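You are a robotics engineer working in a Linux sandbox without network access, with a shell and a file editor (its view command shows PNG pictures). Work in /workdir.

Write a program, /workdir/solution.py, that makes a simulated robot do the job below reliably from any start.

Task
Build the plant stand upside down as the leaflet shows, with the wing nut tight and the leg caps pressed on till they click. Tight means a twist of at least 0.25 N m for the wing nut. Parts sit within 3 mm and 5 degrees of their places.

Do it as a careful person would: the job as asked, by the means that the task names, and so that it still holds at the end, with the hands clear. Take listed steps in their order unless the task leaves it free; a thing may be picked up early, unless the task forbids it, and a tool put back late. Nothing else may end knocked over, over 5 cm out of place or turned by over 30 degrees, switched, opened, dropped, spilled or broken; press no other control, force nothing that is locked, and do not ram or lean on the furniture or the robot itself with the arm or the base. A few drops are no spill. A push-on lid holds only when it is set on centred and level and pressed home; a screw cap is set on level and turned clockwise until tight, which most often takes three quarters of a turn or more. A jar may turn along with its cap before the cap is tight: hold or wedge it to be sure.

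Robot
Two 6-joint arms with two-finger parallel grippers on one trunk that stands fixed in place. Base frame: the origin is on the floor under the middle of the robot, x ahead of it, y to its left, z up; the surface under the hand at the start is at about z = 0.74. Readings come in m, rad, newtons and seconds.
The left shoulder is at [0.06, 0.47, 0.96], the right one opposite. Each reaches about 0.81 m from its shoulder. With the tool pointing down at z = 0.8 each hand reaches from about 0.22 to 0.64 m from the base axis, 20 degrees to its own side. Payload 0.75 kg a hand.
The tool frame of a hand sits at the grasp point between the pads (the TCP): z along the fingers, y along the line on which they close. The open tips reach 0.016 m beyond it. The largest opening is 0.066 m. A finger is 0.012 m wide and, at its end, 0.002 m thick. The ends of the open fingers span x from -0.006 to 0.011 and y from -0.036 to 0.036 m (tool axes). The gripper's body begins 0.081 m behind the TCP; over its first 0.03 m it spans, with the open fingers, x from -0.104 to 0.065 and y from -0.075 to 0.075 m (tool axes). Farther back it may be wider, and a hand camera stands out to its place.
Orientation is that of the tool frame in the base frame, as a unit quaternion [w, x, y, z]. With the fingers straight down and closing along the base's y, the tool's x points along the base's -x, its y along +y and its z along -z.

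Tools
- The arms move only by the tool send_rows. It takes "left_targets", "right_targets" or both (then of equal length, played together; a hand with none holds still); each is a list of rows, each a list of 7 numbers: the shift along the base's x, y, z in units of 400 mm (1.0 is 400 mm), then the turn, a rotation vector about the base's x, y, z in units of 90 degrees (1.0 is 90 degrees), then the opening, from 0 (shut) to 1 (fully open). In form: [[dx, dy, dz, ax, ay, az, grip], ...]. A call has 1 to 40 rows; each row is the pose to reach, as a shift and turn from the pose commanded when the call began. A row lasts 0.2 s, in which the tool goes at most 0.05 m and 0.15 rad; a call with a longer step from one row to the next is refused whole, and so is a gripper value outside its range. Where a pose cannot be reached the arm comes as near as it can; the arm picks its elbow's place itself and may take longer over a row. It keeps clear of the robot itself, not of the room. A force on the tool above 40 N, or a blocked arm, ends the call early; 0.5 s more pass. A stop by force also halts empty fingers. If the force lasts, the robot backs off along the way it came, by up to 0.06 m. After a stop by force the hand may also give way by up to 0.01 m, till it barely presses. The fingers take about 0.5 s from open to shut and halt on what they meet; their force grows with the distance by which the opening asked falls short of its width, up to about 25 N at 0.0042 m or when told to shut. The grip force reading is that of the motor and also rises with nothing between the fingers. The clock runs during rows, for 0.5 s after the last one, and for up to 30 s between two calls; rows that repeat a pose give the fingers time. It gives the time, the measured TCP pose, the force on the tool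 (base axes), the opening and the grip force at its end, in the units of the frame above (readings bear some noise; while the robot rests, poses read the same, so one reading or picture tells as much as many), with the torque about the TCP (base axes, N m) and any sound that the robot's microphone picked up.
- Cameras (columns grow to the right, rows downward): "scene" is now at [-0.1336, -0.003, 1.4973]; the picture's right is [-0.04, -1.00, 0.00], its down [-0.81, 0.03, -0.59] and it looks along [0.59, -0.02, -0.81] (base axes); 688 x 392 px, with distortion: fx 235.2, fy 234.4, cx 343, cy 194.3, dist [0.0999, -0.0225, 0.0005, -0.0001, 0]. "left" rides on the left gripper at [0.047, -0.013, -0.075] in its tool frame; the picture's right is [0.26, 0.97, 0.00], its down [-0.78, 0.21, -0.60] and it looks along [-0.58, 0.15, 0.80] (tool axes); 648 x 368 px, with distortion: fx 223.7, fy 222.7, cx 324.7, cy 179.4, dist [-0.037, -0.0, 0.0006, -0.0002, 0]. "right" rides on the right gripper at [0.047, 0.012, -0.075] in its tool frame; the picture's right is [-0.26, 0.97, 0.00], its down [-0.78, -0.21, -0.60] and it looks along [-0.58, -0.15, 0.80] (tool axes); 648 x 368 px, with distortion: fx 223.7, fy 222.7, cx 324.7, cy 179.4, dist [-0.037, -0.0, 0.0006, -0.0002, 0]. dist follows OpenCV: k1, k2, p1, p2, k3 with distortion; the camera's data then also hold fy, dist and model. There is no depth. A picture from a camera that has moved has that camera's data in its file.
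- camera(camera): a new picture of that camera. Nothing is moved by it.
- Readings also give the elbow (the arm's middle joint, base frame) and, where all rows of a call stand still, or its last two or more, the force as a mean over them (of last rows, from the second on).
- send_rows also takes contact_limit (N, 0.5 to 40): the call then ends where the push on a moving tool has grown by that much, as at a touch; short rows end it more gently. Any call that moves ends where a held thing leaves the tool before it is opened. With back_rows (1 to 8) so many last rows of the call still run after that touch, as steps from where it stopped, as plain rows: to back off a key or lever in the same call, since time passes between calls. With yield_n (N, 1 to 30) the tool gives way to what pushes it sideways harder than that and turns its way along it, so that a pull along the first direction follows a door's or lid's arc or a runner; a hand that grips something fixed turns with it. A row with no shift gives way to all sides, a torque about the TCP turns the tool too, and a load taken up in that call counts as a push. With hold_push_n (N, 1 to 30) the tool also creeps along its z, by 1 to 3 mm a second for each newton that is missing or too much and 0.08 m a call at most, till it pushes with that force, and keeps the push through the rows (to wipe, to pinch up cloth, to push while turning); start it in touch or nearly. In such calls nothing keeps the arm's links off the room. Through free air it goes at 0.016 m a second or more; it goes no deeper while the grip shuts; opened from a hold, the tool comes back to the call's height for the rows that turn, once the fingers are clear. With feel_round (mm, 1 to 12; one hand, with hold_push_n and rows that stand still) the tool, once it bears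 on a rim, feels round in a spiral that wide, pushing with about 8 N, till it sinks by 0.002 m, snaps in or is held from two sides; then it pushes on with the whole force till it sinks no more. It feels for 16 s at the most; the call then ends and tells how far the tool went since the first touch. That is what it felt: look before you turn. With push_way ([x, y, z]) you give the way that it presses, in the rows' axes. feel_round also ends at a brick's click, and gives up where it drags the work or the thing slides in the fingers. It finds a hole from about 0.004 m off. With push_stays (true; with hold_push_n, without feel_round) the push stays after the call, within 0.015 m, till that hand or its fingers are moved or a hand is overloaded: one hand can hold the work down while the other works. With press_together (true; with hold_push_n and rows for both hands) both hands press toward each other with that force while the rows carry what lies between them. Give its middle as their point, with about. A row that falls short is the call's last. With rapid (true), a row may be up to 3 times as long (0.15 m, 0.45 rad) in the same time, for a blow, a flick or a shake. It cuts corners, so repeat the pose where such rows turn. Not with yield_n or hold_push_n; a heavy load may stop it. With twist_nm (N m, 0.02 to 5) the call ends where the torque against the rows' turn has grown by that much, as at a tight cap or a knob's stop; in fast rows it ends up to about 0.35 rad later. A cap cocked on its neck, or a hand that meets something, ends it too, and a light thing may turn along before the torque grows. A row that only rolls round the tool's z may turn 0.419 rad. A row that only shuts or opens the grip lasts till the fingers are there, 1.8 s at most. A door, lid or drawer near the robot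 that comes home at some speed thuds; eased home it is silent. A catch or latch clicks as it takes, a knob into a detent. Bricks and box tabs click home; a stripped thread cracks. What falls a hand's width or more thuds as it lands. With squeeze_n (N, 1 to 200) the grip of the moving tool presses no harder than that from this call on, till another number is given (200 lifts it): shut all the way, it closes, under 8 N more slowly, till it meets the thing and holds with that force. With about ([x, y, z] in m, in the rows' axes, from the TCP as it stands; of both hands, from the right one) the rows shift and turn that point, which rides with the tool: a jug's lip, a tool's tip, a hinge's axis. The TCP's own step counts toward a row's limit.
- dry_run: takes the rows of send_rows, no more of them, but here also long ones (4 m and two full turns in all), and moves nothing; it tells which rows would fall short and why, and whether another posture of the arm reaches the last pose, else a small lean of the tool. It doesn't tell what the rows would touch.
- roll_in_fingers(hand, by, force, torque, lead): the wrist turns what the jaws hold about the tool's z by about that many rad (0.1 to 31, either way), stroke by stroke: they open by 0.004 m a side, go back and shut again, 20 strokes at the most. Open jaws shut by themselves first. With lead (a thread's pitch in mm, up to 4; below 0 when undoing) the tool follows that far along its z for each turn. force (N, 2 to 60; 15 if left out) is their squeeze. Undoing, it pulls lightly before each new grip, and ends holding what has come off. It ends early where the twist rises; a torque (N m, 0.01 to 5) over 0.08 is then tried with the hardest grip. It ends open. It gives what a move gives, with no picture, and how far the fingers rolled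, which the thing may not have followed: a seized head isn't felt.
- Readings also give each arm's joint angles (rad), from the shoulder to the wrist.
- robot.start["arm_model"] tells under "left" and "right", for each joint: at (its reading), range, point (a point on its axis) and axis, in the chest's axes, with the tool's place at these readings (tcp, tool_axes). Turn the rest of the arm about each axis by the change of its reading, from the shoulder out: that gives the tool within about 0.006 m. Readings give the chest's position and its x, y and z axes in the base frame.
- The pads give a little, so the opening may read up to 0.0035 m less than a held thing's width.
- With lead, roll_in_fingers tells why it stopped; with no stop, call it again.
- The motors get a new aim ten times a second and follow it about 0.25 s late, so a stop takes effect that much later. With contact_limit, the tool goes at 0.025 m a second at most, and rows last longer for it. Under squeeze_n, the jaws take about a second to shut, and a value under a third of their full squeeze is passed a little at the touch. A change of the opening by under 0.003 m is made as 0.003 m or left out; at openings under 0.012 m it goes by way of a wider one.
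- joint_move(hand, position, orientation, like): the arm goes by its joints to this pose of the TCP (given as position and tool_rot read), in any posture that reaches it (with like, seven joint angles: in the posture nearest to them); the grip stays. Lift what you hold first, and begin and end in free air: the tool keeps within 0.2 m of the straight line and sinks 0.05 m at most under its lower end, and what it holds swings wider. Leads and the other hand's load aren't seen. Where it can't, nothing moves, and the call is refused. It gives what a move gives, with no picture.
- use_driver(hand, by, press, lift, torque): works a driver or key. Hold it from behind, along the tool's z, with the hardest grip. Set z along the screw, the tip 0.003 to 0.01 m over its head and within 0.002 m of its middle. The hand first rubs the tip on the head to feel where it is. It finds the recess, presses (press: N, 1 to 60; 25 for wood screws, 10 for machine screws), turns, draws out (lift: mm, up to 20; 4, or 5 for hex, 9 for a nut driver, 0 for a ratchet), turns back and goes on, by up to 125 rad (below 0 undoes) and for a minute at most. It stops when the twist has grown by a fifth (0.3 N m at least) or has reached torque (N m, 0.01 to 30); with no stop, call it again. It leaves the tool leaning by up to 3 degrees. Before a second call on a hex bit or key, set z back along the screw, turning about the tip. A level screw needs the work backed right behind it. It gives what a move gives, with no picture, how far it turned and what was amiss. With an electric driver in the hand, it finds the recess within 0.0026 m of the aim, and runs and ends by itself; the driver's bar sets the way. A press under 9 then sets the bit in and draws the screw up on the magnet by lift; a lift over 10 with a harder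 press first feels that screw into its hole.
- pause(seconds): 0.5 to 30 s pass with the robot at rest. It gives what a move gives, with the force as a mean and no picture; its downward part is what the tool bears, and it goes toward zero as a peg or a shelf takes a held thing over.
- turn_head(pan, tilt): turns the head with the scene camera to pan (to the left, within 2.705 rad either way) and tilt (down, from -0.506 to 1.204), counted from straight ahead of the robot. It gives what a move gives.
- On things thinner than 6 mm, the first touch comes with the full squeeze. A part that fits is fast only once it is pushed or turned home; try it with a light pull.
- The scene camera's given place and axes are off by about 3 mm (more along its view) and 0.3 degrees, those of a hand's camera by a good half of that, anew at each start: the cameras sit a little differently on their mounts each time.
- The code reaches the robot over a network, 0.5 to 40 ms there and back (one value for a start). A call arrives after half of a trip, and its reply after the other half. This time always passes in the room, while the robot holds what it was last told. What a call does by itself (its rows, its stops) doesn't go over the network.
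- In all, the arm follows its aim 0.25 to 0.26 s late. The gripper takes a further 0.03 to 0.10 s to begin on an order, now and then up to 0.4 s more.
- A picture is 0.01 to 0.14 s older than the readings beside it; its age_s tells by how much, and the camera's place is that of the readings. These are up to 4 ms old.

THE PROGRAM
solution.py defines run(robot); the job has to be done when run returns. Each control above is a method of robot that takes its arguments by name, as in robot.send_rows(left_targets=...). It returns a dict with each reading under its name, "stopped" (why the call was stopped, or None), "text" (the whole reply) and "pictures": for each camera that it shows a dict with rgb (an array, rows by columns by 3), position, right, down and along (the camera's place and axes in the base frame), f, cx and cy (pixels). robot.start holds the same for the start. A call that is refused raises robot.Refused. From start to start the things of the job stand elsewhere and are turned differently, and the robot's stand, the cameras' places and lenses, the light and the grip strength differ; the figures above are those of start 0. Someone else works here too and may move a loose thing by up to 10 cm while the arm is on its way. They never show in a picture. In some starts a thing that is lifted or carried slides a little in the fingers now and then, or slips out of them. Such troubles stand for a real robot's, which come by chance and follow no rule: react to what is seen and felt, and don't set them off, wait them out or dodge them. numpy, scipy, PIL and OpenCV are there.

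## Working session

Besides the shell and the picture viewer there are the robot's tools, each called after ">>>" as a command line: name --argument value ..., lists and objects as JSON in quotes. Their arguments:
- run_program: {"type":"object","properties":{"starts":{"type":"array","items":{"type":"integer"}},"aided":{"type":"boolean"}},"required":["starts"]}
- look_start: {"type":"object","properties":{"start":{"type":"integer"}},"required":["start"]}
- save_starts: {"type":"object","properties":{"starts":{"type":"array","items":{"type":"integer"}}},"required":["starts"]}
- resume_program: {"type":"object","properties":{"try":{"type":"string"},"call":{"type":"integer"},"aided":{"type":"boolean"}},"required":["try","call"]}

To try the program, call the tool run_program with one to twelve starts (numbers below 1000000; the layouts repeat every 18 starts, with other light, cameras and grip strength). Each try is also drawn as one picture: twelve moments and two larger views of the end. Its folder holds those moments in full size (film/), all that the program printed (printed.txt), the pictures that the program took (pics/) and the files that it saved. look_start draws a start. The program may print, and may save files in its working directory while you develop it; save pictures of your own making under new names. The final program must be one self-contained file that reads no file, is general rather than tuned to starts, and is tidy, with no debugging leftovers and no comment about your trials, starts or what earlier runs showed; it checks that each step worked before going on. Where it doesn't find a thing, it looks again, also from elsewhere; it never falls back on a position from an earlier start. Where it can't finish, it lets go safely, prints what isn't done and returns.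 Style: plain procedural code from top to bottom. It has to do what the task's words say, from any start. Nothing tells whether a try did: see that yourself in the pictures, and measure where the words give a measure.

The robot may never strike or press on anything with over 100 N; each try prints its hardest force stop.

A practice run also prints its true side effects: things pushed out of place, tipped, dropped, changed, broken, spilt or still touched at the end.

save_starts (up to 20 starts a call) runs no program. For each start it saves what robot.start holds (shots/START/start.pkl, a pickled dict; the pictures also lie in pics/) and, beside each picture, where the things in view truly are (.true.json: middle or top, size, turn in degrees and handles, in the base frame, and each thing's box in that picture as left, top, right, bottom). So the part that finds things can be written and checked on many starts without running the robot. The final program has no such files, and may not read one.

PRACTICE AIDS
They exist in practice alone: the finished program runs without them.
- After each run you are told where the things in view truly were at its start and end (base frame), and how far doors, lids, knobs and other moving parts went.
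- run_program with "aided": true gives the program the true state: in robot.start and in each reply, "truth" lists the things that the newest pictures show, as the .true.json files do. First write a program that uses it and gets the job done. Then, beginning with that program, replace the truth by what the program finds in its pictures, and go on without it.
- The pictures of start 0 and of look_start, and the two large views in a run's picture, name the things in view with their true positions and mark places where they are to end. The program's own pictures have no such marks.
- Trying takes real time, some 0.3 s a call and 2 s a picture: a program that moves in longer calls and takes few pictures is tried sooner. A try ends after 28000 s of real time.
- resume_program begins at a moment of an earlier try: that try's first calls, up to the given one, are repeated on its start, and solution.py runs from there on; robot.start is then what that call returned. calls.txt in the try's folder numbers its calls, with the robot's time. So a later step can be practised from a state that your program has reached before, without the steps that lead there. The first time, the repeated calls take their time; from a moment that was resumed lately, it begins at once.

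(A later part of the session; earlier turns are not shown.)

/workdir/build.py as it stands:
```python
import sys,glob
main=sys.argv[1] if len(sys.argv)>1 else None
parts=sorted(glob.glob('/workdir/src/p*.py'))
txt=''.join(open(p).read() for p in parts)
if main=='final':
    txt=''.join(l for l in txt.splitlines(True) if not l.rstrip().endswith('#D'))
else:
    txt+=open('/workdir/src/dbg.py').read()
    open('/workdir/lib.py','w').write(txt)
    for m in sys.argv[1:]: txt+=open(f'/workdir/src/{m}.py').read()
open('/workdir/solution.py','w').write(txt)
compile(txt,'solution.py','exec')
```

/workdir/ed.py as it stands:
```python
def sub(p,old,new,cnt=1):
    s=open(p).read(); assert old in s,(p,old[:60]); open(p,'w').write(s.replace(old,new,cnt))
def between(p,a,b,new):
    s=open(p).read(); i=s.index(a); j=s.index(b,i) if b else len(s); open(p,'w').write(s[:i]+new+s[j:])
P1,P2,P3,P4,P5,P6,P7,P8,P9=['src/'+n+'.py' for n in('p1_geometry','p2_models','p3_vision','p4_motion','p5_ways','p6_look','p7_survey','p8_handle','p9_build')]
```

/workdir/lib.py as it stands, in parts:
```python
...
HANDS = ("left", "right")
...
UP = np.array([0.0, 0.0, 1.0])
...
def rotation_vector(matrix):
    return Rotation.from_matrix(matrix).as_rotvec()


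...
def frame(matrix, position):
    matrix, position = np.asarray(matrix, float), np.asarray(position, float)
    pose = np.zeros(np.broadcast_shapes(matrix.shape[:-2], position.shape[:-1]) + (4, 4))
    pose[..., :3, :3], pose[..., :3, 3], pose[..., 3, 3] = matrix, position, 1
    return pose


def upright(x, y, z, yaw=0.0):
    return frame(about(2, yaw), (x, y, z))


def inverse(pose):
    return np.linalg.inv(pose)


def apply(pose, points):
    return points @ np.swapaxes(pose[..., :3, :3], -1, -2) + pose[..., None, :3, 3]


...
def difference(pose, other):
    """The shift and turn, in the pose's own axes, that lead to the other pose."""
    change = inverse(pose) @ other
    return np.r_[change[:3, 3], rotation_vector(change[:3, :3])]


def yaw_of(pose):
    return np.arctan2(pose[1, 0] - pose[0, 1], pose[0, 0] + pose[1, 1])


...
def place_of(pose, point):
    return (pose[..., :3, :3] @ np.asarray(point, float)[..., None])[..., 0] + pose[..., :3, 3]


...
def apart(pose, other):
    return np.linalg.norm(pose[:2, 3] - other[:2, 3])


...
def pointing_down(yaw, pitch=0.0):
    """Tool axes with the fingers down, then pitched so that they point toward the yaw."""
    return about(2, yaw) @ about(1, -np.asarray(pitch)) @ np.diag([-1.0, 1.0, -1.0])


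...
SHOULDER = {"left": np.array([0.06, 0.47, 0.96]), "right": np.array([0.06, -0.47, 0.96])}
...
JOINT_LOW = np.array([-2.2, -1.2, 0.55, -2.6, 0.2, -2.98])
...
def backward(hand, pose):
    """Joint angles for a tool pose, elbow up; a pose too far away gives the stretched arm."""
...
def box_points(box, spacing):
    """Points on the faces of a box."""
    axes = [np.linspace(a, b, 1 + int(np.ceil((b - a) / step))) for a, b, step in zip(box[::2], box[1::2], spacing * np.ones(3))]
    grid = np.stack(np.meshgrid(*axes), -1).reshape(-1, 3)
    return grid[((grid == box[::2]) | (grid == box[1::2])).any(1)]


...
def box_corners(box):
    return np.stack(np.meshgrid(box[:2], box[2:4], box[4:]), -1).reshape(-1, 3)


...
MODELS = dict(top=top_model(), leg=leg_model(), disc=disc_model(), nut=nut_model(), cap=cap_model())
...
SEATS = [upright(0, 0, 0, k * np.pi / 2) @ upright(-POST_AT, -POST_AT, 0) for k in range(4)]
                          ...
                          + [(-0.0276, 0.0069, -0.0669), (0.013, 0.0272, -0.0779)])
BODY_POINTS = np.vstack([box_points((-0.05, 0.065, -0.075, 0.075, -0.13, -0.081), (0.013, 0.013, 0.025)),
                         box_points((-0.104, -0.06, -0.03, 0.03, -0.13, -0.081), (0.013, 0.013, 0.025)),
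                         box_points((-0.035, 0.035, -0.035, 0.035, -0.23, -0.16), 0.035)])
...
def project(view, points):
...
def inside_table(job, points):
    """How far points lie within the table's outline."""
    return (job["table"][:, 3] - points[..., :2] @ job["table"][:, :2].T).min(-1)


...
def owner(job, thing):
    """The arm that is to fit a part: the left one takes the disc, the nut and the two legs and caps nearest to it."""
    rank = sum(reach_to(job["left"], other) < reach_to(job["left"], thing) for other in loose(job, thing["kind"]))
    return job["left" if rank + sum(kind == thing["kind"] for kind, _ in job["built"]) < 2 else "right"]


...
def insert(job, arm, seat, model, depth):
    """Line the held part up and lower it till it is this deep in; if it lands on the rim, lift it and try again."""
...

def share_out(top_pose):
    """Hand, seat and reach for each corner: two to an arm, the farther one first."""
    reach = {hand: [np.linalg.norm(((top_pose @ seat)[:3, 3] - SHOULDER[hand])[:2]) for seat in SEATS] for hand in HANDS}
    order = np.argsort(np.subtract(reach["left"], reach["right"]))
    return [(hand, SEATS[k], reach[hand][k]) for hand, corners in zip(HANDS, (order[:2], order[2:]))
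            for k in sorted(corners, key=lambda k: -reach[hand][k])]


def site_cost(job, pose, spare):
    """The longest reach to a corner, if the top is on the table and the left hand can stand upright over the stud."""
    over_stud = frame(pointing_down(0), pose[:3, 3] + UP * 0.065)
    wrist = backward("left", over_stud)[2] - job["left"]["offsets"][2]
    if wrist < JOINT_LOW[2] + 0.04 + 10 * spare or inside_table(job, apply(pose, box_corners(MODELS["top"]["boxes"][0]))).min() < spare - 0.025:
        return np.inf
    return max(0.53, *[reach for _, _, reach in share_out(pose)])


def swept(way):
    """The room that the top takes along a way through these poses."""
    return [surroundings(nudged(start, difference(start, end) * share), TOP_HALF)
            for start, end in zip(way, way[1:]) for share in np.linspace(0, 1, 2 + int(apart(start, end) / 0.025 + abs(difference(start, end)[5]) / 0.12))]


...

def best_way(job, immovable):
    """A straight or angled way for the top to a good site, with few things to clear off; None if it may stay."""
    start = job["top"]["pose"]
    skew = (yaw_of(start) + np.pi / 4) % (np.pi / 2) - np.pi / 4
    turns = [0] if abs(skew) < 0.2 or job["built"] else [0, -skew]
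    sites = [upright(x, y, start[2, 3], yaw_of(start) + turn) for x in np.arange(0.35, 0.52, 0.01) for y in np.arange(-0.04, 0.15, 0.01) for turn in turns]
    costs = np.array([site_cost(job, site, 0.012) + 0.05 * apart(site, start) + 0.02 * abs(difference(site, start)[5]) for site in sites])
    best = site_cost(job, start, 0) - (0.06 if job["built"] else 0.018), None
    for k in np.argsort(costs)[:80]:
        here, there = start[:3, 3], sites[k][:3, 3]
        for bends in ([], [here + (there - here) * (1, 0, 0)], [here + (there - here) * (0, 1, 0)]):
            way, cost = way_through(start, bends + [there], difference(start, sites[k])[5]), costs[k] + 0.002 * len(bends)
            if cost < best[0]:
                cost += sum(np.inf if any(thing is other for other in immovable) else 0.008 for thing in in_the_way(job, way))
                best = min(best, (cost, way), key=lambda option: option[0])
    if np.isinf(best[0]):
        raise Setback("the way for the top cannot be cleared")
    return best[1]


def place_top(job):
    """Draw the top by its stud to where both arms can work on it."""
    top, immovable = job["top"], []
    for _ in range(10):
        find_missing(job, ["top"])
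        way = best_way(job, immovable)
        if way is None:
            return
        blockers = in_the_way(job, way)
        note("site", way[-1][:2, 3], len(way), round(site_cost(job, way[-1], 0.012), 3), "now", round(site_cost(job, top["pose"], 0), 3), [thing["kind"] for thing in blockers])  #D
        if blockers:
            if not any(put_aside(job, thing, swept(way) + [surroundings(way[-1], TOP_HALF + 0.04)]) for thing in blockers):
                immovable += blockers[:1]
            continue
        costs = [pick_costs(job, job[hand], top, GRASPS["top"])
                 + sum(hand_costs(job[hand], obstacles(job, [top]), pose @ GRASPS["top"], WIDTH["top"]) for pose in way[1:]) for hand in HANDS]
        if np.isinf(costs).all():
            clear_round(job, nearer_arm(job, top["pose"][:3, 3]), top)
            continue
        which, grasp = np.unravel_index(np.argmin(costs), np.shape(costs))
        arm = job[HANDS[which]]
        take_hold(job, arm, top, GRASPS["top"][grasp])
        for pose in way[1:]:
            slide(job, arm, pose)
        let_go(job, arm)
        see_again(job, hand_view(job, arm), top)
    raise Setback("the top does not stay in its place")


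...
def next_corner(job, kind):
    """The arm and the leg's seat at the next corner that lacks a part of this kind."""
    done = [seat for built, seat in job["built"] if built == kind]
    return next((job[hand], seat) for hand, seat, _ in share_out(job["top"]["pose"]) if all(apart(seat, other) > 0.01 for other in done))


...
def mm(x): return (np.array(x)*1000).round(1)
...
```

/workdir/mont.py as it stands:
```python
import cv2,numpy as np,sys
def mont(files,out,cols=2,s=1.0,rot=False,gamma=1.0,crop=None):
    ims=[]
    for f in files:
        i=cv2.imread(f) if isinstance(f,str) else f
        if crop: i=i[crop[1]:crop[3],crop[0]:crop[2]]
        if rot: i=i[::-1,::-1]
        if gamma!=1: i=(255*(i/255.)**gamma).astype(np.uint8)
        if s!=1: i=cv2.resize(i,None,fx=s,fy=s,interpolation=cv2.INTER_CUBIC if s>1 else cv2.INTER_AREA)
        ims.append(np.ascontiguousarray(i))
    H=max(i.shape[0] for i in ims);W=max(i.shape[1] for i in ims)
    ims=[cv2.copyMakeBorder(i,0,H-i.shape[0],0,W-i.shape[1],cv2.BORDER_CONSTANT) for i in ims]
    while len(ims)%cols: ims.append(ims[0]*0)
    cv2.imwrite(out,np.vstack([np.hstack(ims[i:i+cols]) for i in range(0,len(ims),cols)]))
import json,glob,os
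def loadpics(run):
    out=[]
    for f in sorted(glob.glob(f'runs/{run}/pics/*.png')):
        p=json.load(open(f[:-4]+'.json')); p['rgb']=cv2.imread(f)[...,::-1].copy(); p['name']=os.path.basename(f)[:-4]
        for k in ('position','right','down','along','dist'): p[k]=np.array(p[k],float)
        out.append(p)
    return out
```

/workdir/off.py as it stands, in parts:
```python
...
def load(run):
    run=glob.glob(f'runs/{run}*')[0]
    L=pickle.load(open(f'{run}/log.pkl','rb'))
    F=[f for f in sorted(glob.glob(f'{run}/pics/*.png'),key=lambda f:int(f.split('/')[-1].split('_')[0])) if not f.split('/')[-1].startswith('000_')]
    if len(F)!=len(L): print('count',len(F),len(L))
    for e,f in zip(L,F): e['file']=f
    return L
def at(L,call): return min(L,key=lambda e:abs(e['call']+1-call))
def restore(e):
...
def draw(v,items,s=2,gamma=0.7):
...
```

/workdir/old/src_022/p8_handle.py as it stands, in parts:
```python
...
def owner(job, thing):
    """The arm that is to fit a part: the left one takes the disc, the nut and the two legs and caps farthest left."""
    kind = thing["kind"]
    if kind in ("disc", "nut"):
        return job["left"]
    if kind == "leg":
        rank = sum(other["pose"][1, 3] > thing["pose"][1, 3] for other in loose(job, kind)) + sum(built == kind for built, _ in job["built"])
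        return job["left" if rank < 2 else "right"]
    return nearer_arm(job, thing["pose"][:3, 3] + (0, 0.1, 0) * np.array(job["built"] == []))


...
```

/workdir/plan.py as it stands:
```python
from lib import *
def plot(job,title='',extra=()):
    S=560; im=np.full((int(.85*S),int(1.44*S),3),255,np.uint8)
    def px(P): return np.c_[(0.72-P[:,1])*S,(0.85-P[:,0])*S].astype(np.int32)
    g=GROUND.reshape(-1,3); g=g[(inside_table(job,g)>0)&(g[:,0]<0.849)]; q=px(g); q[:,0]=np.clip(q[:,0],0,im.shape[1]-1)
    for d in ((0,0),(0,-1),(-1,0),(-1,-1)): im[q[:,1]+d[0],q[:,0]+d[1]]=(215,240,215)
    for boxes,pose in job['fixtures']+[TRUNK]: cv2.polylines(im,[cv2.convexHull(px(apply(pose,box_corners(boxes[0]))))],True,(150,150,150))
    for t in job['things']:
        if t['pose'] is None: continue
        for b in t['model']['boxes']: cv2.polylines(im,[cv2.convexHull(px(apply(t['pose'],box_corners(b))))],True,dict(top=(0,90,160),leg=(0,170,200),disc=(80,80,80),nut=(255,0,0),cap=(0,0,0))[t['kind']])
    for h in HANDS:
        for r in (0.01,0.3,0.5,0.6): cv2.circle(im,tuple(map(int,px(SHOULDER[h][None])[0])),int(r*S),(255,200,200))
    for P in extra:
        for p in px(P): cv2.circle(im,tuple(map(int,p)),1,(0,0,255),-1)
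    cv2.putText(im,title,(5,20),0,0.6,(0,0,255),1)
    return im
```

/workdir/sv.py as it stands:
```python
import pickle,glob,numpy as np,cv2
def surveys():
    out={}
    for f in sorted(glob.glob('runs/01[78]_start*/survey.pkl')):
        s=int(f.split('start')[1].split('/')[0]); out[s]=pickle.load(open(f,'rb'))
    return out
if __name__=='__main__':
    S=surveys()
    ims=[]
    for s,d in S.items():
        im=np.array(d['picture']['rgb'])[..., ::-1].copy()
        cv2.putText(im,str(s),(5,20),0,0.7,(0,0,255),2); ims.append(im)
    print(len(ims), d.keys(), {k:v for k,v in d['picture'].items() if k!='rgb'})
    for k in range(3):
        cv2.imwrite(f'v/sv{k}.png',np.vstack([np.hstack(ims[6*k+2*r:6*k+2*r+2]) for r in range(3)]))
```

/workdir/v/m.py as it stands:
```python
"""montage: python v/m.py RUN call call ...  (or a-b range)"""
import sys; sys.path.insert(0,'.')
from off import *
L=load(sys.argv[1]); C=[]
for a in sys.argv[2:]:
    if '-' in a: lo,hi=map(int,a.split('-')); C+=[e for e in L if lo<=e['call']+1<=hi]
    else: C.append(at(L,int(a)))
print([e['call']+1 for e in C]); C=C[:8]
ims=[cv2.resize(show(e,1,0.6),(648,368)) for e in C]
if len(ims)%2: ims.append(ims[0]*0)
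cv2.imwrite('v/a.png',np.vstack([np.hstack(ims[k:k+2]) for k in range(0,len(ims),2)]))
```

```bash
cd /workdir && cat > v/e.py <<'E'
import sys; sys.path.insert(0,'/workdir')
from ed import *
sub(P2, "box_points((-0.05, 0.065, -0.075, 0.075, -0.13, -0.081), (0.013, 0.013, 0.025))", "box_points((-0.053, 0.068, -0.078, 0.078, -0.13, -0.08), (0.0135, 0.0135, 0.025))")
sub(P2, "box_points((-0.104, -0.06, -0.03, 0.03, -0.13, -0.081), (0.013, 0.013, 0.025))", "box_points((-0.107, -0.065, -0.033, 0.033, -0.13, -0.08), (0.0135, 0.0135, 0.025))")
sub(P8, """    return job["left" if rank + sum(kind == thing["kind"] for kind, _ in job["built"]) < 2 else "right"]""", """    return job["left" if rank < 2 else "right"]""")
between(P9, "def share_out(top_pose):", "def swept(way):", '''def share_out(top_pose):
    """Hand, seat and reach for each corner: two to an arm, the right arm's and the farther one first."""
    reach = {hand: [np.linalg.norm(((top_pose @ seat)[:3, 3] - SHOULDER[hand])[:2]) for seat in SEATS] for hand in HANDS}
    order = np.argsort(np.subtract(reach["right"], reach["left"]))
    return [(hand, SEATS[k], reach[hand][k]) for hand, corners in (("right", order[:2]), ("left", order[2:]))
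            for k in sorted(corners, key=lambda k: -reach[hand][k])]


def site_cost(job, pose, spare, hands):
    """The longest reach to a corner, above all of the hands that the site is for. The top has to be
    on the table, and the left hand has to be able to stand upright over the stud."""
    over_stud = frame(pointing_down(0), pose[:3, 3] + UP * 0.065)
    elbow = backward("left", over_stud)[2] - job["left"]["offsets"][2]
    if "left" in hands and elbow < JOINT_LOW[2] + 0.04 + 10 * spare:
        return np.inf
    if inside_table(job, apply(pose, box_corners(MODELS["top"]["boxes"][0]))).min() < spare - 0.025:
        return np.inf
    return max(0.53 if hands == HANDS else 0.565, *[reach - 0.08 * (hand not in hands) for hand, _, reach in share_out(pose)])


''')
between(P9, "def best_way(job, immovable):", "    for k in np.argsort(costs)[:80]:", '''def best_way(job, immovable, hands):
    """A straight or angled way for the top to a good site, with few things to clear off; None if it may stay."""
    start = job["top"]["pose"]
    if hands != HANDS and site_cost(job, start, 0, hands) < 0.595:
        return None
    skew = (yaw_of(start) + np.pi / 4) % (np.pi / 2) - np.pi / 4
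    turns = [0] if abs(skew) < 0.2 or job["built"] else [0, -skew]
    sites = [upright(x, y, start[2, 3], yaw_of(start) + turn) for x in np.arange(0.35, 0.52, 0.01) for y in np.arange(-0.08, 0.15, 0.01) for turn in turns]
    costs = np.array([site_cost(job, site, 0.012, hands) + 0.05 * apart(site, start) + 0.02 * abs(difference(site, start)[5]) for site in sites])
    best = site_cost(job, start, 0, hands) - 0.018, None
''')
sub(P9, '''def place_top(job):
    """Draw the top by its stud to where both arms can work on it."""''', '''def place_top(job, hands=HANDS):
    """Draw the top by its stud to where these hands can work on it."""''')
sub(P9, "best_way(job, immovable)\n", "best_way(job, immovable, hands)\n")
sub(P9, """round(site_cost(job, way[-1], 0.012), 3), "now", round(site_cost(job, top["pose"], 0), 3)""", """round(site_cost(job, way[-1], 0.012, hands), 3), "now", round(site_cost(job, top["pose"], 0, hands), 3)""")
sub(P9, """    place_top(job)
    arm, seat = next_corner(job, "leg")
""", """    place_top(job, ("right",) if len(job["built"]) < 2 else ("left",))
    arm, seat = next_corner(job, "leg")
""")
sub(P9, """    place_top(job)
    arm, grasps = job["left"]""", """    place_top(job, ("left",))
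    arm, grasps = job["left"]""")
sub(P9, """        place_top(job)
        start_nut""", """        place_top(job, ("left",))
        start_nut""")
E
python v/e.py && grep -n "^HANDS\|HANDS =" src/p*.py; python build.py xrun && (python fake.py 18 19 20 21 22 23 24 25 26 > v/f1.txt 2>&1 &  python fake.py 27 28 29 30 31 32 33 34 35 > v/f2.txt 2>&1; wait); grep -n "FAILED\|SETBACK\|Error\|Stopped" v/f1.txt v/f2.txt | head; grep -A30 "^# 20" v/f1.txt | cut -c1-120 | sed '/^# 21/,$d'; cat v/f1.txt v/f2.txt | awk '/^#/{printf "\n%s ", $0} /^site/{printf "S"} /relocate/{printf "r"} /drag/{printf "d"} /bring/{printf "%s", toupper(substr($3,1,1))} /tight/{printf "!"} /^time/{printf "  %s", $0}'
```

```text
src/p1_geometry.py:12:HANDS = ("left", "right")
# 20
site [0.43 0.03] 2 0.624 now inf ['leg']
 relocate left leg to [0.423 0.221 0.74 ]
site [0.43 0.03] 2 0.624 now inf []
 drag left leg to [0.524 0.291 0.74 ]
 relocate right cap to [0.373 0.011 0.76 ]
 relocate right cap to [0.411 0.087 0.76 ]
 relocate left cap to [0.372 0.344 0.74 ]
 relocate left cap to [0.372 0.428 0.74 ]
site [ 0.43 -0.07] 2 0.565 now 0.624 ['leg']
 relocate right leg to [ 0.418 -0.267  0.74 ]
site [ 0.43 -0.07] 2 0.565 now 0.624 []
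 bring right leg cost 2.06 torque 8.8 r 0.562
 bring right leg cost 0.8 torque 6.4 r 0.41
site [0.43 0.05] 2 0.565 now inf []
 bring left leg cost 1.97 torque 8.7 r 0.558
 bring left leg cost 0.69 torque 6.7 r 0.426
 bring left disc cost 0.4 torque 5.9 r 0.563
 bring left nut cost 0.7 torque 5.6 r 0.559
 bring right cap cost 0.46 torque 5.7 r 0.631
 bring right cap cost 0.06 torque 4.9 r 0.505
 bring left cap cost 0.06 torque 5.6 r 0.563
 bring left cap cost 0.06 torque 3.9 r 0.426
time 14 calls 273

# 18 SrSrSrrrrLLLLDNCCCC  time 14 calls 223
# 19 SrSrrdrrrrLLLLDNCCCC  time 18 calls 266
# 20 SrSdrrrrSrSLLSLLDNCCCC  time 14 calls 273
# 21 SrSrrrrLd!!LLLDrNCCCC  time 26 calls 244
# 22 SrSrSrSd!r!rLLLLDNCCCC  time 23 calls 231
# 23 SrSrSrrrrLLLLDrNCCCC  time 15 calls 242
# 24 rrrLLLLDNCCCC  time 11 calls 188
# 25 SrrrrLrLLLDNCCCC  time 12 calls 238
# 26 SrrrrLd!LLLDNCCCC  time 22 calls 221
# 27 SrSrSrrrrLLLLDNCCCC  time 12 calls 239
# 28 SrrrrLdLLdLDNCCCC  time 20 calls 244
# 29 SrrrrLLLLD!N!CCCC  time 20 calls 206
# 30 SrrrrLdLLLDNCCCC  time 12 calls 232
# 31 SrrrrLLLLDrNCCCC  time 13 calls 221
# 32 SrSrrrrLLLrLDNCCCC  time 13 calls 230
# 33 SrSrrLdLLd!!LDNCCCC  time 26 calls 223
# 34 SrrrrLLLLDNCCCC  time 12 calls 208
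# 35 SrSrrrrLLLdLDrNCCCC  time 15 calls 249
```

```bash
cd /workdir && grep -h -B1 "tight" v/f1.txt v/f2.txt | cut -c1-100 | grep -v "^--"; awk '/== fit_nut/{p=1} /== fit_cap/{p=0} p' runs/027_start87/notes.txt | cut -c1-210; grep -B22 -A12 "does not go on" runs/027_start93/notes.txt | cut -c1-150
```

```text
 drag right leg to [ 0.552 -0.416  0.74 ]
tight way right -0.06
tight way right -0.01
 drag left leg to [0.489 0.209 0.74 ]
tight way left -0.04
 relocate right cap to [0.331 0.011 0.76 ]
tight way left -0.01
 drag right leg to [ 0.534 -0.255  0.74 ]
tight way right -0.06
 bring left disc cost 0.4 torque 5.9 r 0.56
tight way left -0.59
 bring left nut cost 0.62 torque 5.6 r 0.557
tight way left -0.3
 drag left leg to [0.527 0.315 0.74 ]
tight way left -0.02
tight way left -0.0
== fit_nut call 341 t 36
  watch nut 0.69 0.15 107 0.76 [0.  0.  3.1] call 344
 took left nut [0.619 0.347 0.74 ] lean 0.0 op 0.0186 [-1.2 -0.4 -0.1] call 349
 bring left nut cost 0.62 torque 5.8 r 0.575
  hold nut 79 0.81 [ -0.7   0.   -3.9  -0.6   2.8 384.3]
TEXT stopped in row 5 (left hand): the held thing left the tool; the commanded pose is now the measured one
TEXT stopped (left hand): the held thing left the tool; the commanded pose is now the measured one
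SETBACK the left arm was stopped: stopped in row 5 (left hand): the held thing left the tool; the commanded pose is now the measured one call 362
== fit_nut call 362 t 42
  below 68 0.67 [  8.2   2.1 -24.4  45.1  -4.6 -36.5]
  see nut 49 0.5 [ -15.7    0.6    3.5  -13.6   -8.5 -147. ]
SETBACK the nut is not where it was call 368
== fit_nut call 368 t 43
  nut 121 0.88 [0.4 0.6 9.1]   nut 122 0.92 [ 0.2  0.4 10.1] q5 -2.84 op 0.0177 2.89/0.08/3.3 
  nut 111 0.89 [0.3 0.5 8.5] q5 -0.38 op 0.0195 2.89/0.08/15.6 
  nut 128 0.91 [0.3 0.3 7.7] q5 -0.69 op 0.0 
  nut 106 0.85 [0.1 1.1 7.6] q5 -0.69 op 0.0183 2.90/0.04/15.6 
  nut 117 0.85 [0.4 0.4 6.9] q5 -0.65 op 0.0192 2.90/0.04/15.0 
  nut 120 0.9 [0.3 0.2 6.4] q5 -0.22 op 0.0195 2.90/0.01/15.6 
  nut 129 0.91 [0.4 0.3 5.4] q5 -0.7 op 0.0192 2.89/0.03/15.9 
  nut 122 0.9 [0.2 0.3 4.8] q5 0.05 op 0.0195 2.90/0.05/16.8 
  nut 122 0.9 [0.4 0.2 3.9] q5 -0.66 op 0.0195 2.90/0.05/19.5 
  nut 117 0.89 [0.2 0.3 3.4] q5 -0.23 op 0.0195 2.90/0.00/19.5 
  nut 111 0.85 [0.2 1.4 2.4] short [ 0.0004 -0.0021 -0.0505 -0.0006  0.0405  0.0026]
SETBACK the left arm fell short of its goal call 480
== fit_nut call 480 t 53
  nut 109 0.85 [0.6 1.1 1.7]   nut 112 0.88 [0.5 1.1 1.9] q5 -0.29 op 0.0174 
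  nut 104 0.83 [0.2 1.4 1.6] q5 -0.54 op 0.0177 2.68/0.24/15.9 2.86/0.44/16.2 
  nut 127 0.91 [0.3 1.4 0.7] q5 -0.82 op 0.0177 -0.26/0.52/16.5 
  hold cap 37 0.76 [-1.9  0.1  5.9  1.3 10.3 -1. ]
  in [-1.4 -0.3 13.9  6.1  6.2 -3.7]
  hold cap 45 0.9 [  1.7  -0.2  -5.2   0.1 -12.2  -7.7]
  aligned 3 [-0.3 -0.4  0.2 -2.4 -1.7 -3.3] call 628
  sink 0:17.1 0:16.4 3:13.1 0:10.0 0:7.9
  hold cap 36 0.72 [-1.7  0.1  5.4 -0.1  7.7  5.5]
  in [-0.6  0.1 12.2  3.1  2.   7.3]
  hold cap 47 0.9 [  1.7  -0.1  -5.2   0.4 -11.2  -8.7]
  aligned 3 [-0.1 -0.6 -0.7 -0.4 -4.4 -5.9] call 655
  sink 0:15.4 0:13.7 0:13.1 3:9.5 0:8.0
  hold cap 37 0.74 [-1.6  0.1  5.1  0.1 11.   3.6]
  in [-1.2  0.1 13.  -0.9  9.7  2.5]
  hold cap 41 0.8 [  1.6  -0.1  -4.7   0.8  -4.7 -10.8]
  aligned 3 [-0.2 -0.2  0.4  2.9 -3.5  5.7] call 682
  sink 0:17.9 3:15.3 0:13.1 0:12.1 3:8.7
  hold cap 38 0.76 [-1.5  0.1  4.7 -0.3 11.3  6.2]
  in [-1.1  0.2 13.3  4.8  8.   8.2]
  hold cap 49 0.94 [  1.5  -0.1  -4.5   1.6 -10.9 -11.6]
  aligned 3 [ 0.2  0.3  0.5  2.6 -1.3  2.2] call 701
  sink 0:15.7 0:11.3 0:11.4 3:7.3
  hold cap 36 0.73 [-1.9  0.1  5.9  0.3  8.  -1.1]
  in [-1.2 -0.4 13.6  2.5  4.8  1.1]
SETBACK the cap does not go on call 706
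== fit_cap call 706 t 49
  hold cap 39 0.75 [ 1.9 -0.1 -6.   0.7 -2.4 -0.9]
 took right cap [ 0.4   -0.188  0.74 ] lean 0.0 op 0.0223 [-0.3  0.3  0.1] call 720
 took right cap [ 0.4   -0.188  0.74 ] lean 0.0 op 0.0223 [-0.2  0.3 -0.5] call 730
  felt [22.3 22.3]
  mouth 72.3 [65.4 68.5 75.4 81.3]
 took right cap [ 0.401 -0.187  0.74 ] lean 0.0 op 0.0223 [ 0.4 -0.2  0.6] call 740
 bring right cap cost 0.14 torque 5.6 r 0.568
  aligned 1 [ 0.3  0.2  0.5 -1.  -0.3 -3.3] call 749
  sink 0:17.1 0:15.7 0:13.1 0:12.6 3:6.9
  hold cap 35 0.71 [ 0.1  1.7  5.3  6.  -0.1  0.7]
  in [ 0.1  0.7 11.7 -0.4 -7.5 -2.5]
```

```bash
cd /workdir && grep -A25 "^# 29" v/f2.txt | sed '/^# 30/,$d' | cut -c1-100; cat fake.py | head -70; python v/m.py 027_start93 628 633 650 655 660 754
```

```text
# 29
site [ 0.36 -0.  ] 2 0.547 now inf []
 relocate right cap to [ 0.302 -0.015  0.76 ]
 relocate right cap to [0.377 0.058 0.76 ]
 relocate left cap to [0.288 0.26  0.74 ]
 relocate left cap to [0.344 0.316 0.74 ]
 bring right leg cost 1.62 torque 8.4 r 0.539
 bring right leg cost 0.83 torque 6.7 r 0.428
 bring left leg cost 1.69 torque 8.5 r 0.544
 bring left leg cost 0.72 torque 6.7 r 0.426
 bring left disc cost 0.4 torque 5.9 r 0.56
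tight way left -0.59
 bring left nut cost 0.62 torque 5.6 r 0.557
tight way left -0.3
 bring right cap cost 0.07 torque 5.3 r 0.544
 bring right cap cost 0.05 torque 4.0 r 0.428
 bring left cap cost 0.07 torque 5.4 r 0.549
 bring left cap cost 0.06 torque 3.9 r 0.427
time 20 calls 206
"""Planner check without the robot: perfect tracking and perfect sight."""
import sys,time,lib,traceback
from lib import *
from sv import surveys
from plan import plot
S=surveys()
class Robot:
    class Refused(Exception): pass
    def turn_head(self,**k): pass
def setup(s):
    d=S[s]; st=pickle.load(open(f'shots/{s%18}/start.pkl','rb'))
    robot=Robot(); robot.start=st
    lib.take_charge=lambda job,arm: arm.update(aim=arm['joints'])
    lib.note=lambda *a,**k: None
    job=begin(robot); v=make_view(d['picture']); find_table(job,v); find_fixtures(job,v)
    T=truth_things(d['start']+d['truth'])
    for t in job['things']:
        c=[u for u in T if u['kind']==t['kind']]
        if c: t['pose']=c[0]['pose']; T=[u for u in T if u is not c[0]]
        else: t['pose']=upright(0.3,-0.5,0.74); print('missing',t['kind'])
    def follow(job,arm,track,pace=0,free=True):
        q=np.vstack([true_joints(arm),np.array(track)])
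        if arm['load'] and arm['burden'][0]>0.3 and free:
            back=np.minimum(np.diff(q[:,1]),0)@overloaded(arm['hand'],q[:-1],arm['burden'])
            if back<-0.012: print('   HEAVY BACK',round(back,3))
        arm['joints']=q[-1].copy(); job['calls']+=1
        if not free and arm['load'] and arm['burden'][0]<-0.9: job['heard']+='snap'
    def set_opening(job,arm,o):
        arm['grip']=min(1,o/.066); arm['opening']=min(o,.066) if o else arm['width']-0.001
    lib.follow=follow; lib.set_opening=set_opening
    lib.hand_view=lambda job,arm: None; lib.watch=lambda *a: None; lib.scene_view=lambda *a,**k: None
    lib.see_again=lambda job,view,thing,model=None: thing['pose']
    lib.check_hold=lambda job,arm,view: True
    lib.inspect=lambda *a: np.zeros(6)
    lib.confirm=lambda job,arm,thing,seat,model=None: build_in(job,thing,seat)
    def nut(job):
        arm=job['left']; seats = upright(0, 0, NUT_SEAT, np.arange(48) * np.pi / 24)
        rolls = backward("left", (job["top"]["pose"] @ seats)[:, None] @ SCREWING_GRASPS)[..., 5]
        seat = bring(job, arm, "nut", seats, SCREWING_GRASPS, np.abs(rolls + 2.7)); n=arm['load']; let_go(job,arm); build_in(job,n,seat)
    def note(*a,**k):
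        if str(a[0]).strip() in KEEP: print(*a,**k)
    lib.note=note
    return job,nut
KEEP=('relocate','drag','SETBACK','site','bring','tight way')
if __name__=='__main__':
    for s in map(int,sys.argv[1:]):
        print('#',s); t0=time.time(); job,nut=setup(s)
        for name,step in STEPS[1:]:
            try: (nut if step is fit_nut else step)(job)
            except Setback as e: print('FAILED',name,e,[f.name for f in traceback.extract_tb(e.__traceback__)]); lib.NOTES[0]=1; pickle.dump({k:v for k,v in job.items() if k!='robot'},open(f'v/fail{s}.pkl','wb')); cv2.imwrite(f'v/fail{s}.png',plot(job,f'{s} {e}')); break
        print('time',round(time.time()-t0),'calls',job['calls'])
[628, 634, 650, 655, 661, 755]
```

View /workdir/v/a.png

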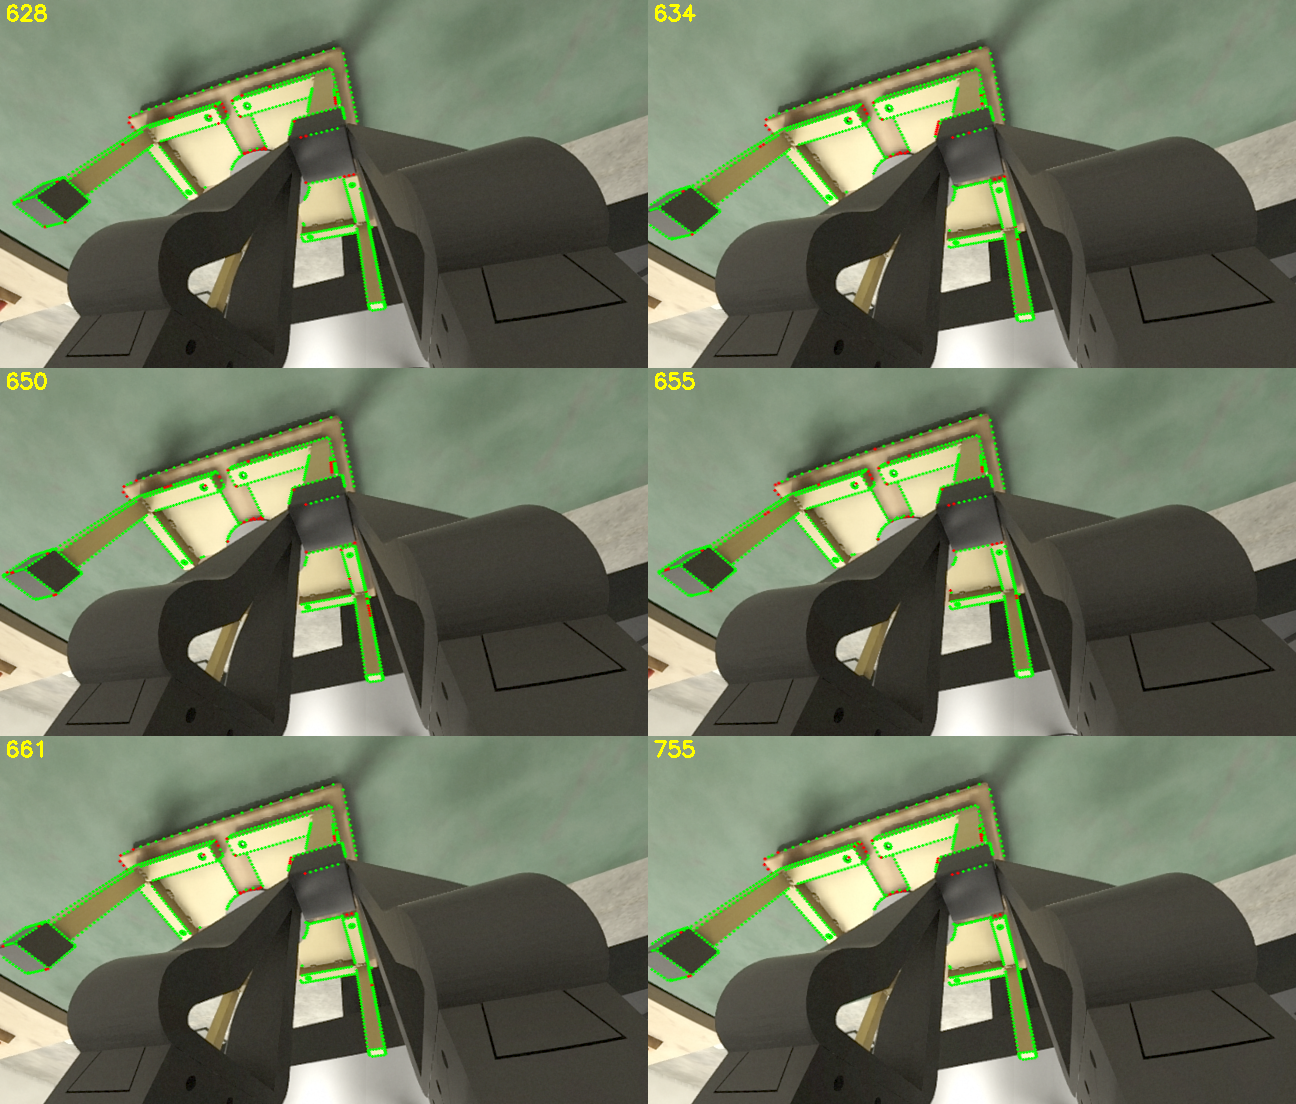

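```bash
cd /workdir && cat > v/h.py <<'E'
import sys; sys.path.insert(0,'/workdir')
from off import *
import collections
R=collections.defaultdict(list)
for run in sorted(glob.glob('runs/022_*')+glob.glob('runs/027_*')):
    L=pickle.load(open(run+'/log.pkl','rb'))
    L=[e for e in L if e['arm']]
    n=0
    for a,b in zip(L,L[1:]):
        A,B=a['arm'],b['arm']
        if A['load'] and B['load'] and A['hand']==B['hand'] and A['load']['kind']==B['load']['kind'] and np.allclose(A['grasp'],B['grasp']) and np.allclose(A['load']['pose'],B['load']['pose']):
            k=A['load']['kind']; d=place_of(B['hold'],A['pinch'])-place_of(A['hold'],A['pinch']); r=rotation_vector(B['hold'][:3,:3]@A['hold'][:3,:3].T)
            R[k,n>0].append((d,r,run[5:],a['call']+1)); n+=1
        else: n=0
for (k,later),v in sorted(R.items()):
    D=np.array([x[0] for x in v])*1000
    print(k,'later' if later else 'first',len(v),'median',np.median(D,0).round(1),'p90',np.percentile(np.abs(D),90,axis=0).round(1))
    if k=='cap' or (later and k!='leg'):
        for d,r,run,c in v:
            if np.abs(d).max()>0.0022: print('     ',run,c,mm(d),mm(r))
E
python v/h.py | cut -c1-110 | head -120
```

```text
Traceback (most recent call last):
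  File "/workdir/v/h.py", line 11, in <module>
    if A['load'] and B['load'] and A['hand']==B['hand'] and A['load']['kind']==B['load']['kind'] and np.allclose(A['grasp'],B['grasp']) and np.allclose(A['load']['pose'],B['load']['pose']):
                                                                                                                 ~^^^^^^^^^
KeyError: 'grasp'
```

```bash
cd /workdir && sed -i "s/np.allclose(A\['grasp'\],B\['grasp'\]) and //; s/A\['pinch'\]/MODELS[k]['middle']/g" v/h.py && python v/h.py | cut -c1-110 | head -120
```

```text
cap first 180 median [-0.5 -0.   0. ] p90 [1.2 0.3 1.5]
      022_start72 137 [ 0.5 -0.2 -2.4] [ 2.8  1.6 -1.2]
      022_start75 126 [-1.1  0.2  2.5] [-0.   0.   6.3]
      022_start77 685 [ 0.   0.1 -2.3] [-1.  -1.2 -2.6]
      022_start81 148 [-3.8 -0.2 12.1] [4.  8.4 1.4]
      022_start82 181 [-1.3  0.2 -2.5] [ -0.6  -3.1 -20.5]
      022_start83 121 [ 0.9  0.  -2.3] [-1.3  0.4 10. ]
      022_start84 106 [-2.7 -0.1  3. ] [-0.4 -5.   9.7]
      027_start89 647 [ 0.6  0.  -3. ] [-1.2  0.1  2.8]
      027_start94 552 [ 0.6 -0.2 -2.2] [ 1.1 -3.9  9.9]
      027_start99 216 [ 0.9 -0.3 -3.6] [-1.  -7.7 -8.3]
cap later 512 median [0. 0. 0.] p90 [0.4 0.2 2.3]
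      022_start72 603 [-0.3  2.4  0.4] [0.3 4.1 9.7]
      022_start75 660 [ 0.7  0.6 -2.8] [  2.    2.1 -41.7]
      022_start75 665 [-0.6 -0.5  2.3] [-0.1 -1.3 35.6]
      022_start75 673 [ 0.7  0.6 -2.8] [  1.3   2.2 -39.6]
      022_start75 683 [ 0.5  0.4 -2.3] [  0.3   1.2 -29.2]
      022_start75 689 [-0.7 -0.7  3.1] [ 0.6 -2.  46.5]
      022_start76 555 [ 0.4 -0.4 -2.9] [-2.   7.8 23.4]
      022_start76 562 [-0.5  0.4  3. ] [ -0.8  -8.4 -30.6]
      022_start80 681 [ 0.8  0.6 -3. ] [  3.5  -0.2 -36.9]
      022_start80 688 [-0.8 -0.5  2.7] [ 0.7  6.  30.2]
      022_start81 604 [ 0.9 -0.6 -3.3] [-2.9 -1.5 40.5]
      022_start81 611 [-0.7  0.4  2.6] [ -1.2   6.5 -30.6]
      022_start81 616 [-0.8  0.5  2.5] [  1.1   6.2 -33.2]
      022_start81 679 [-0.4 -0.2  3.7] [ 2.5  4.8 16.8]
      022_start82 653 [ 0.7  0.6 -2.8] [  2.8  -0.1 -41.5]
      022_start82 673 [ 0.7  0.4 -2.7] [  2.2   0.6 -24.4]
      022_start82 686 [ 1.   0.2 -3.1] [ 2.5  0.1 -8.5]
      022_start82 693 [-1.5 -0.4  4.7] [-3.4  2.4 23. ]
      022_start83 598 [ 1.4  0.3 -4.5] [  1.7   7.2 -11.4]
      022_start83 603 [-1.7 -0.3  4.9] [ 0.6  3.8 10.1]
      027_start72 503 [-0.2  0.1  3.1] [-2.4 -4.6 -0.1]
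      027_start72 600 [ 0.4  0.3 -2.6] [  1.3   6.4 -26.4]
      027_start72 605 [-0.4 -0.3  2.4] [-1.9 -0.3 28. ]
      027_start72 610 [ 0.4  0.3 -2.3] [  1.8   5.6 -25.5]
      027_start78 507 [ 2.7  0.  -8.3] [-0.6  8.1  6.6]
      027_start78 512 [-2.1  0.2  5.4] [ -0.5  15.8 -15.8]
      027_start78 523 [-1.  -0.4  3. ] [-1.4 11.  23.1]
      027_start86 600 [ 0.4 -0.2 -2.3] [-1.4 17.7 12.2]
      027_start86 604 [-0.7  0.3  2.6] [  2.1  14.2 -18.8]
      027_start86 721 [ 1.   0.6 -3.3] [ -0.5   9.3 -14.2]
      027_start86 728 [-1.3 -0.7  3.7] [ 0.4 11.4 14.3]
      027_start87 654 [ 0.3  0.3 -2.7] [ -1.    7.  -11.4]
      027_start89 696 [-0.2 -0.1  2.5] [ 1.2  1.  15.2]
      027_start89 728 [ 1.1  0.7 -3.4] [  1.5  -1.  -25.2]
      027_start89 735 [-1.1 -0.6  3.4] [-1.5  9.5 22.3]
      027_start93 613 [ 1.9  0.1 -5.9] [-1.2 10.3  1. ]
      027_start93 619 [-1.6 -0.1  5.2] [ -0.2 -12.2   7.7]
      027_start93 634 [ 1.7  0.1 -5.3] [ 0.2  7.7 -5.5]
      027_start93 643 [-1.6 -0.1  5.2] [ -0.5 -11.2   8.7]
      027_start93 661 [ 1.5  0.1 -5.1] [-0.1 11.  -3.6]
      027_start93 670 [-1.5 -0.1  4.7] [-0.8 -4.7 10.8]
      027_start93 688 [ 1.4  0.1 -4.6] [ 0.4 11.3 -6.1]
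      027_start93 692 [-1.4 -0.1  4.5] [ -1.6 -10.9  11.6]
      027_start93 755 [ 1.7  0.1 -5.3] [-0.   6.  -0.7]
      027_start93 762 [-1.7 -0.1  5.4] [ -0.2 -10.6   3.1]
      027_start93 774 [ 1.7  0.1 -5.3] [-1.3  7.3  2.2]
      027_start93 780 [-1.6 -0.1  5.2] [ 0.5 -9.6  3.1]
      027_start93 792 [ 1.5  0.1 -4.8] [ 0.1  8.3 -5. ]
      027_start93 797 [-1.5 -0.1  4.8] [-0.9 -9.8  7.8]
      027_start93 808 [ 1.5  0.1 -4.8] [-0.8  7.9 -1.3]
      027_start93 815 [-1.3 -0.2  4.4] [ -0.4 -11.   10.8]
      027_start93 862 [ 1.9  0.1 -6. ] [ 0.1  5.5 -4. ]
      027_start93 869 [-2.  -0.1  6. ] [-0.4 -0.   3.5]
      027_start98 647 [ 1.6  0.  -4.4] [ 0.2 -3.7 -3.6]
      027_start98 654 [-1.4 -0.   4.1] [ 0.1 11.2  5.7]
disc first 24 median [-0.3  0.1 -0. ] p90 [0.7 0.2 0.9]
disc later 61 median [ 0. -0. -0.] p90 [0.4 0.1 0.6]
      022_start78 234 [ 0.5 -0.1  6.7] [ 4.3  5.  -0.4]
      027_start72 322 [-0.   0.1  3.3] [ 1.   1.7 -0.1]
leg first 116 median [-0.1 -0.  -0. ] p90 [0.7 0.5 1.5]
leg later 297 median [ 0.  -0.   0.1] p90 [2.5 0.4 2. ]
nut first 28 median [ 0.2 -0.  -1.1] p90 [0.8 0.2 2.9]
nut later 38 median [ 0.1 -0.  -0. ] p90 [1.1 0.2 2. ]
      022_start73 518 [ 0.4 -0.5  2.6] [  -6.3    8.8 -384.2]
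      022_start76 371 [0.5 0.1 2.5] [6.7 0.1 1. ]
      022_start77 510 [0.3 0.1 2.5] [ 4.  -1.2 24.9]
      027_start79 425 [-0.3 -0.1  2.5] [ 0.5 -0.2  9.9]
top first 1 median [-4.5  0.  -1.5] p90 [4.5 0.  1.5]
```

```bash
cd /workdir && grep -n "cap\|CAP" src/p2*.py; sed -n '/^def nearest_edges/,/^def sweep/p' src/p3*.py; cat > v/z.py <<'E'
import sys; sys.path.insert(0,'/workdir')
from off import *
ims=[]
for run,calls in (('027_start93',(628,634)),('027_start78',(502,507)),('022_start83',(592,598))):
    L=load(run)
    for c in calls:
        e=at(L,c); job,arm,v=restore(e); k=L.index(e)
        nxt=next(x for x in L[k+1:] if x['arm'])['arm']['hold']
        im=draw(v,[(MODELS['cap'],inverse(arm['mount'])@nxt,())],5,0.55)
        u=project(v,place_of(inverse(arm['mount'])@arm['hold'],MODELS['cap']['middle'])[None])[0].astype(int)*5
        ims.append(im[u[1]-270:u[1]+250,u[0]-215:u[0]+215])
cv2.imwrite('v/a.png',np.vstack([np.hstack(ims[0::2]),np.hstack(ims[1::2])]))
E
python v/z.py
```

```text
7:HUB_HEIGHT, CAP_HEIGHT = 0.0157, 0.0207
138:def cap_model():
139:    box = centred_box(0.0115, 0.0115, 0, CAP_HEIGHT)
141:    edges = block_edges(0.0115, 0, CAP_HEIGHT, 0.002, 0.0002, 0.002) + mouth
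142:    return make_model(edges, [box_solid(box)], [box], np.pi / 2, (0, 0, CAP_HEIGHT / 2))
169:MODELS = dict(top=top_model(), leg=leg_model(), disc=disc_model(), nut=nut_model(), cap=cap_model())
172:             cap=[np.eye(4), lying("cap", 0, np.pi / 2), lying("cap", 0, np.pi)])
def nearest_edges(view, pixels, normals, spread):
    """Offset and strength of the likeliest edge along each normal."""
    reach = 2 * int(2 * spread + 1) + 2
    steps = np.arange(-reach, reach + 1) * 0.5
    sideways = np.array([-1.0, 0.0, 1.0])[:, None] * (normals[:, None, None, ::-1] * [1, -1])
    colours = sample(view["image"], pixels[:, None, None] + steps[:, None, None] * normals[:, None, None] + sideways).mean(2)
    strength = (colour_step(colours[:, 2:] - colours[:, :-2]) - view["grain"]) / (colours.mean((1, 2))[:, None] * 0.5 + 20)
    before, here, after = strength[:, :-2], strength[:, 1:-1], strength[:, 2:]
    peak = (here > before) & (here >= after) & (here > 0.015)
    offset = np.where(peak, steps[2:-2] + 0.25 * (before - after) / np.minimum(before - 2 * here + after, -1e-9), 0)
    strength = np.where(peak, here, 0)
    best = np.arange(len(pixels)), (np.minimum(strength, 0.6) * np.exp(-0.5 * (offset / spread) ** 2)).argmax(1)
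    return offset[best], strength[best]


def edge_slopes(view, pose, points, normals):
    """How each edge moves in the picture with a nudge of the pose."""
    placed = apply(pose, points)
    pixels = project(view, placed)
    shift = np.stack([((project(view, placed + 1e-5 * pose[:3, k]) - pixels) * normals).sum(1) / 1e-5 for k in range(3)], 1)
    return np.c_[shift, np.cross(points, shift)]


def trust(*spreads):
    return np.diag(1 / np.array(spreads, float) ** 2)


def refine(view, model, pose, prior, others=(), spreads=(6, 4, 2.5, 1.5, 1, 1), expected=None):
    """Pull a model's pose (camera frame) onto the edges; the prior holds it to the expected pose."""
    expected = pose if expected is None else expected
    for spread in spreads:
        points, pixels, normals = visible_edges(view, model, pose, others)
        if len(points) < 8:
            return dict(pose=expected, count=0, share=0.0, weight=np.zeros((6, 6)))
        offset, strength = nearest_edges(view, pixels, normals, spread)
        slopes = edge_slopes(view, pose, points, normals)
        pull, step = prior @ difference(expected, pose), np.zeros(6)
        for width in (2 * spread, spread, 0.6 * spread, 0.6 * spread):
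            weights = np.minimum(strength / 0.2, 1) / (1 + ((offset - slopes @ step) / width) ** 2) ** 2 / max(0.5, spread / 4) ** 2
            weight = slopes.T @ (slopes * weights[:, None])
            step = np.linalg.solve(weight + prior, slopes.T @ (weights * offset) - pull)
        pose = nudged(pose, step)
    met = (np.abs(offset - slopes @ step) < 1) & (strength > 0.025)
    return dict(pose=pose, count=int(met.sum()), share=met.mean(), weight=weight)


def edge_maps(view, blur):
    """Blurred edge strength of the picture, one map for each of eight directions."""
    if blur not in view:
        grey = view["image"].mean(2)
        layers = np.dstack([grey, (view["image"] - grey[..., None]) * 1.73])
        dx, dy = cv2.Sobel(layers, cv2.CV_32F, 1, 0) / 8, cv2.Sobel(layers, cv2.CV_32F, 0, 1) / 8
        xx, xy, yy = (dx * dx).sum(2), (dx * dy).sum(2), (dy * dy).sum(2)
        angle = 0.5 * np.arctan2(2 * xy, xx - yy)
        strength = np.clip((np.sqrt(xx + yy) / (cv2.GaussianBlur(grey, (0, 0), 2) * 0.5 + 20) - 0.03) / 0.2, 0, 1)
        strength[view["blind"]] = 0
        maps = [blur * cv2.GaussianBlur((strength * np.cos(angle - k * np.pi / 8) ** 8).astype(np.float32), (0, 0), blur) for k in range(8)]
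        maps = np.array([layer - 0.7 * cv2.GaussianBlur(layer, (0, 0), 3 * blur + 3) for layer in maps])
        maps[:, view["blind"]] = maps[:, [0, -1]] = maps[:, :, [0, -1]] = 0
        view[blur] = maps
    return view[blur]


def sweep(view, model, pose, span, yaws, blur=2):
```

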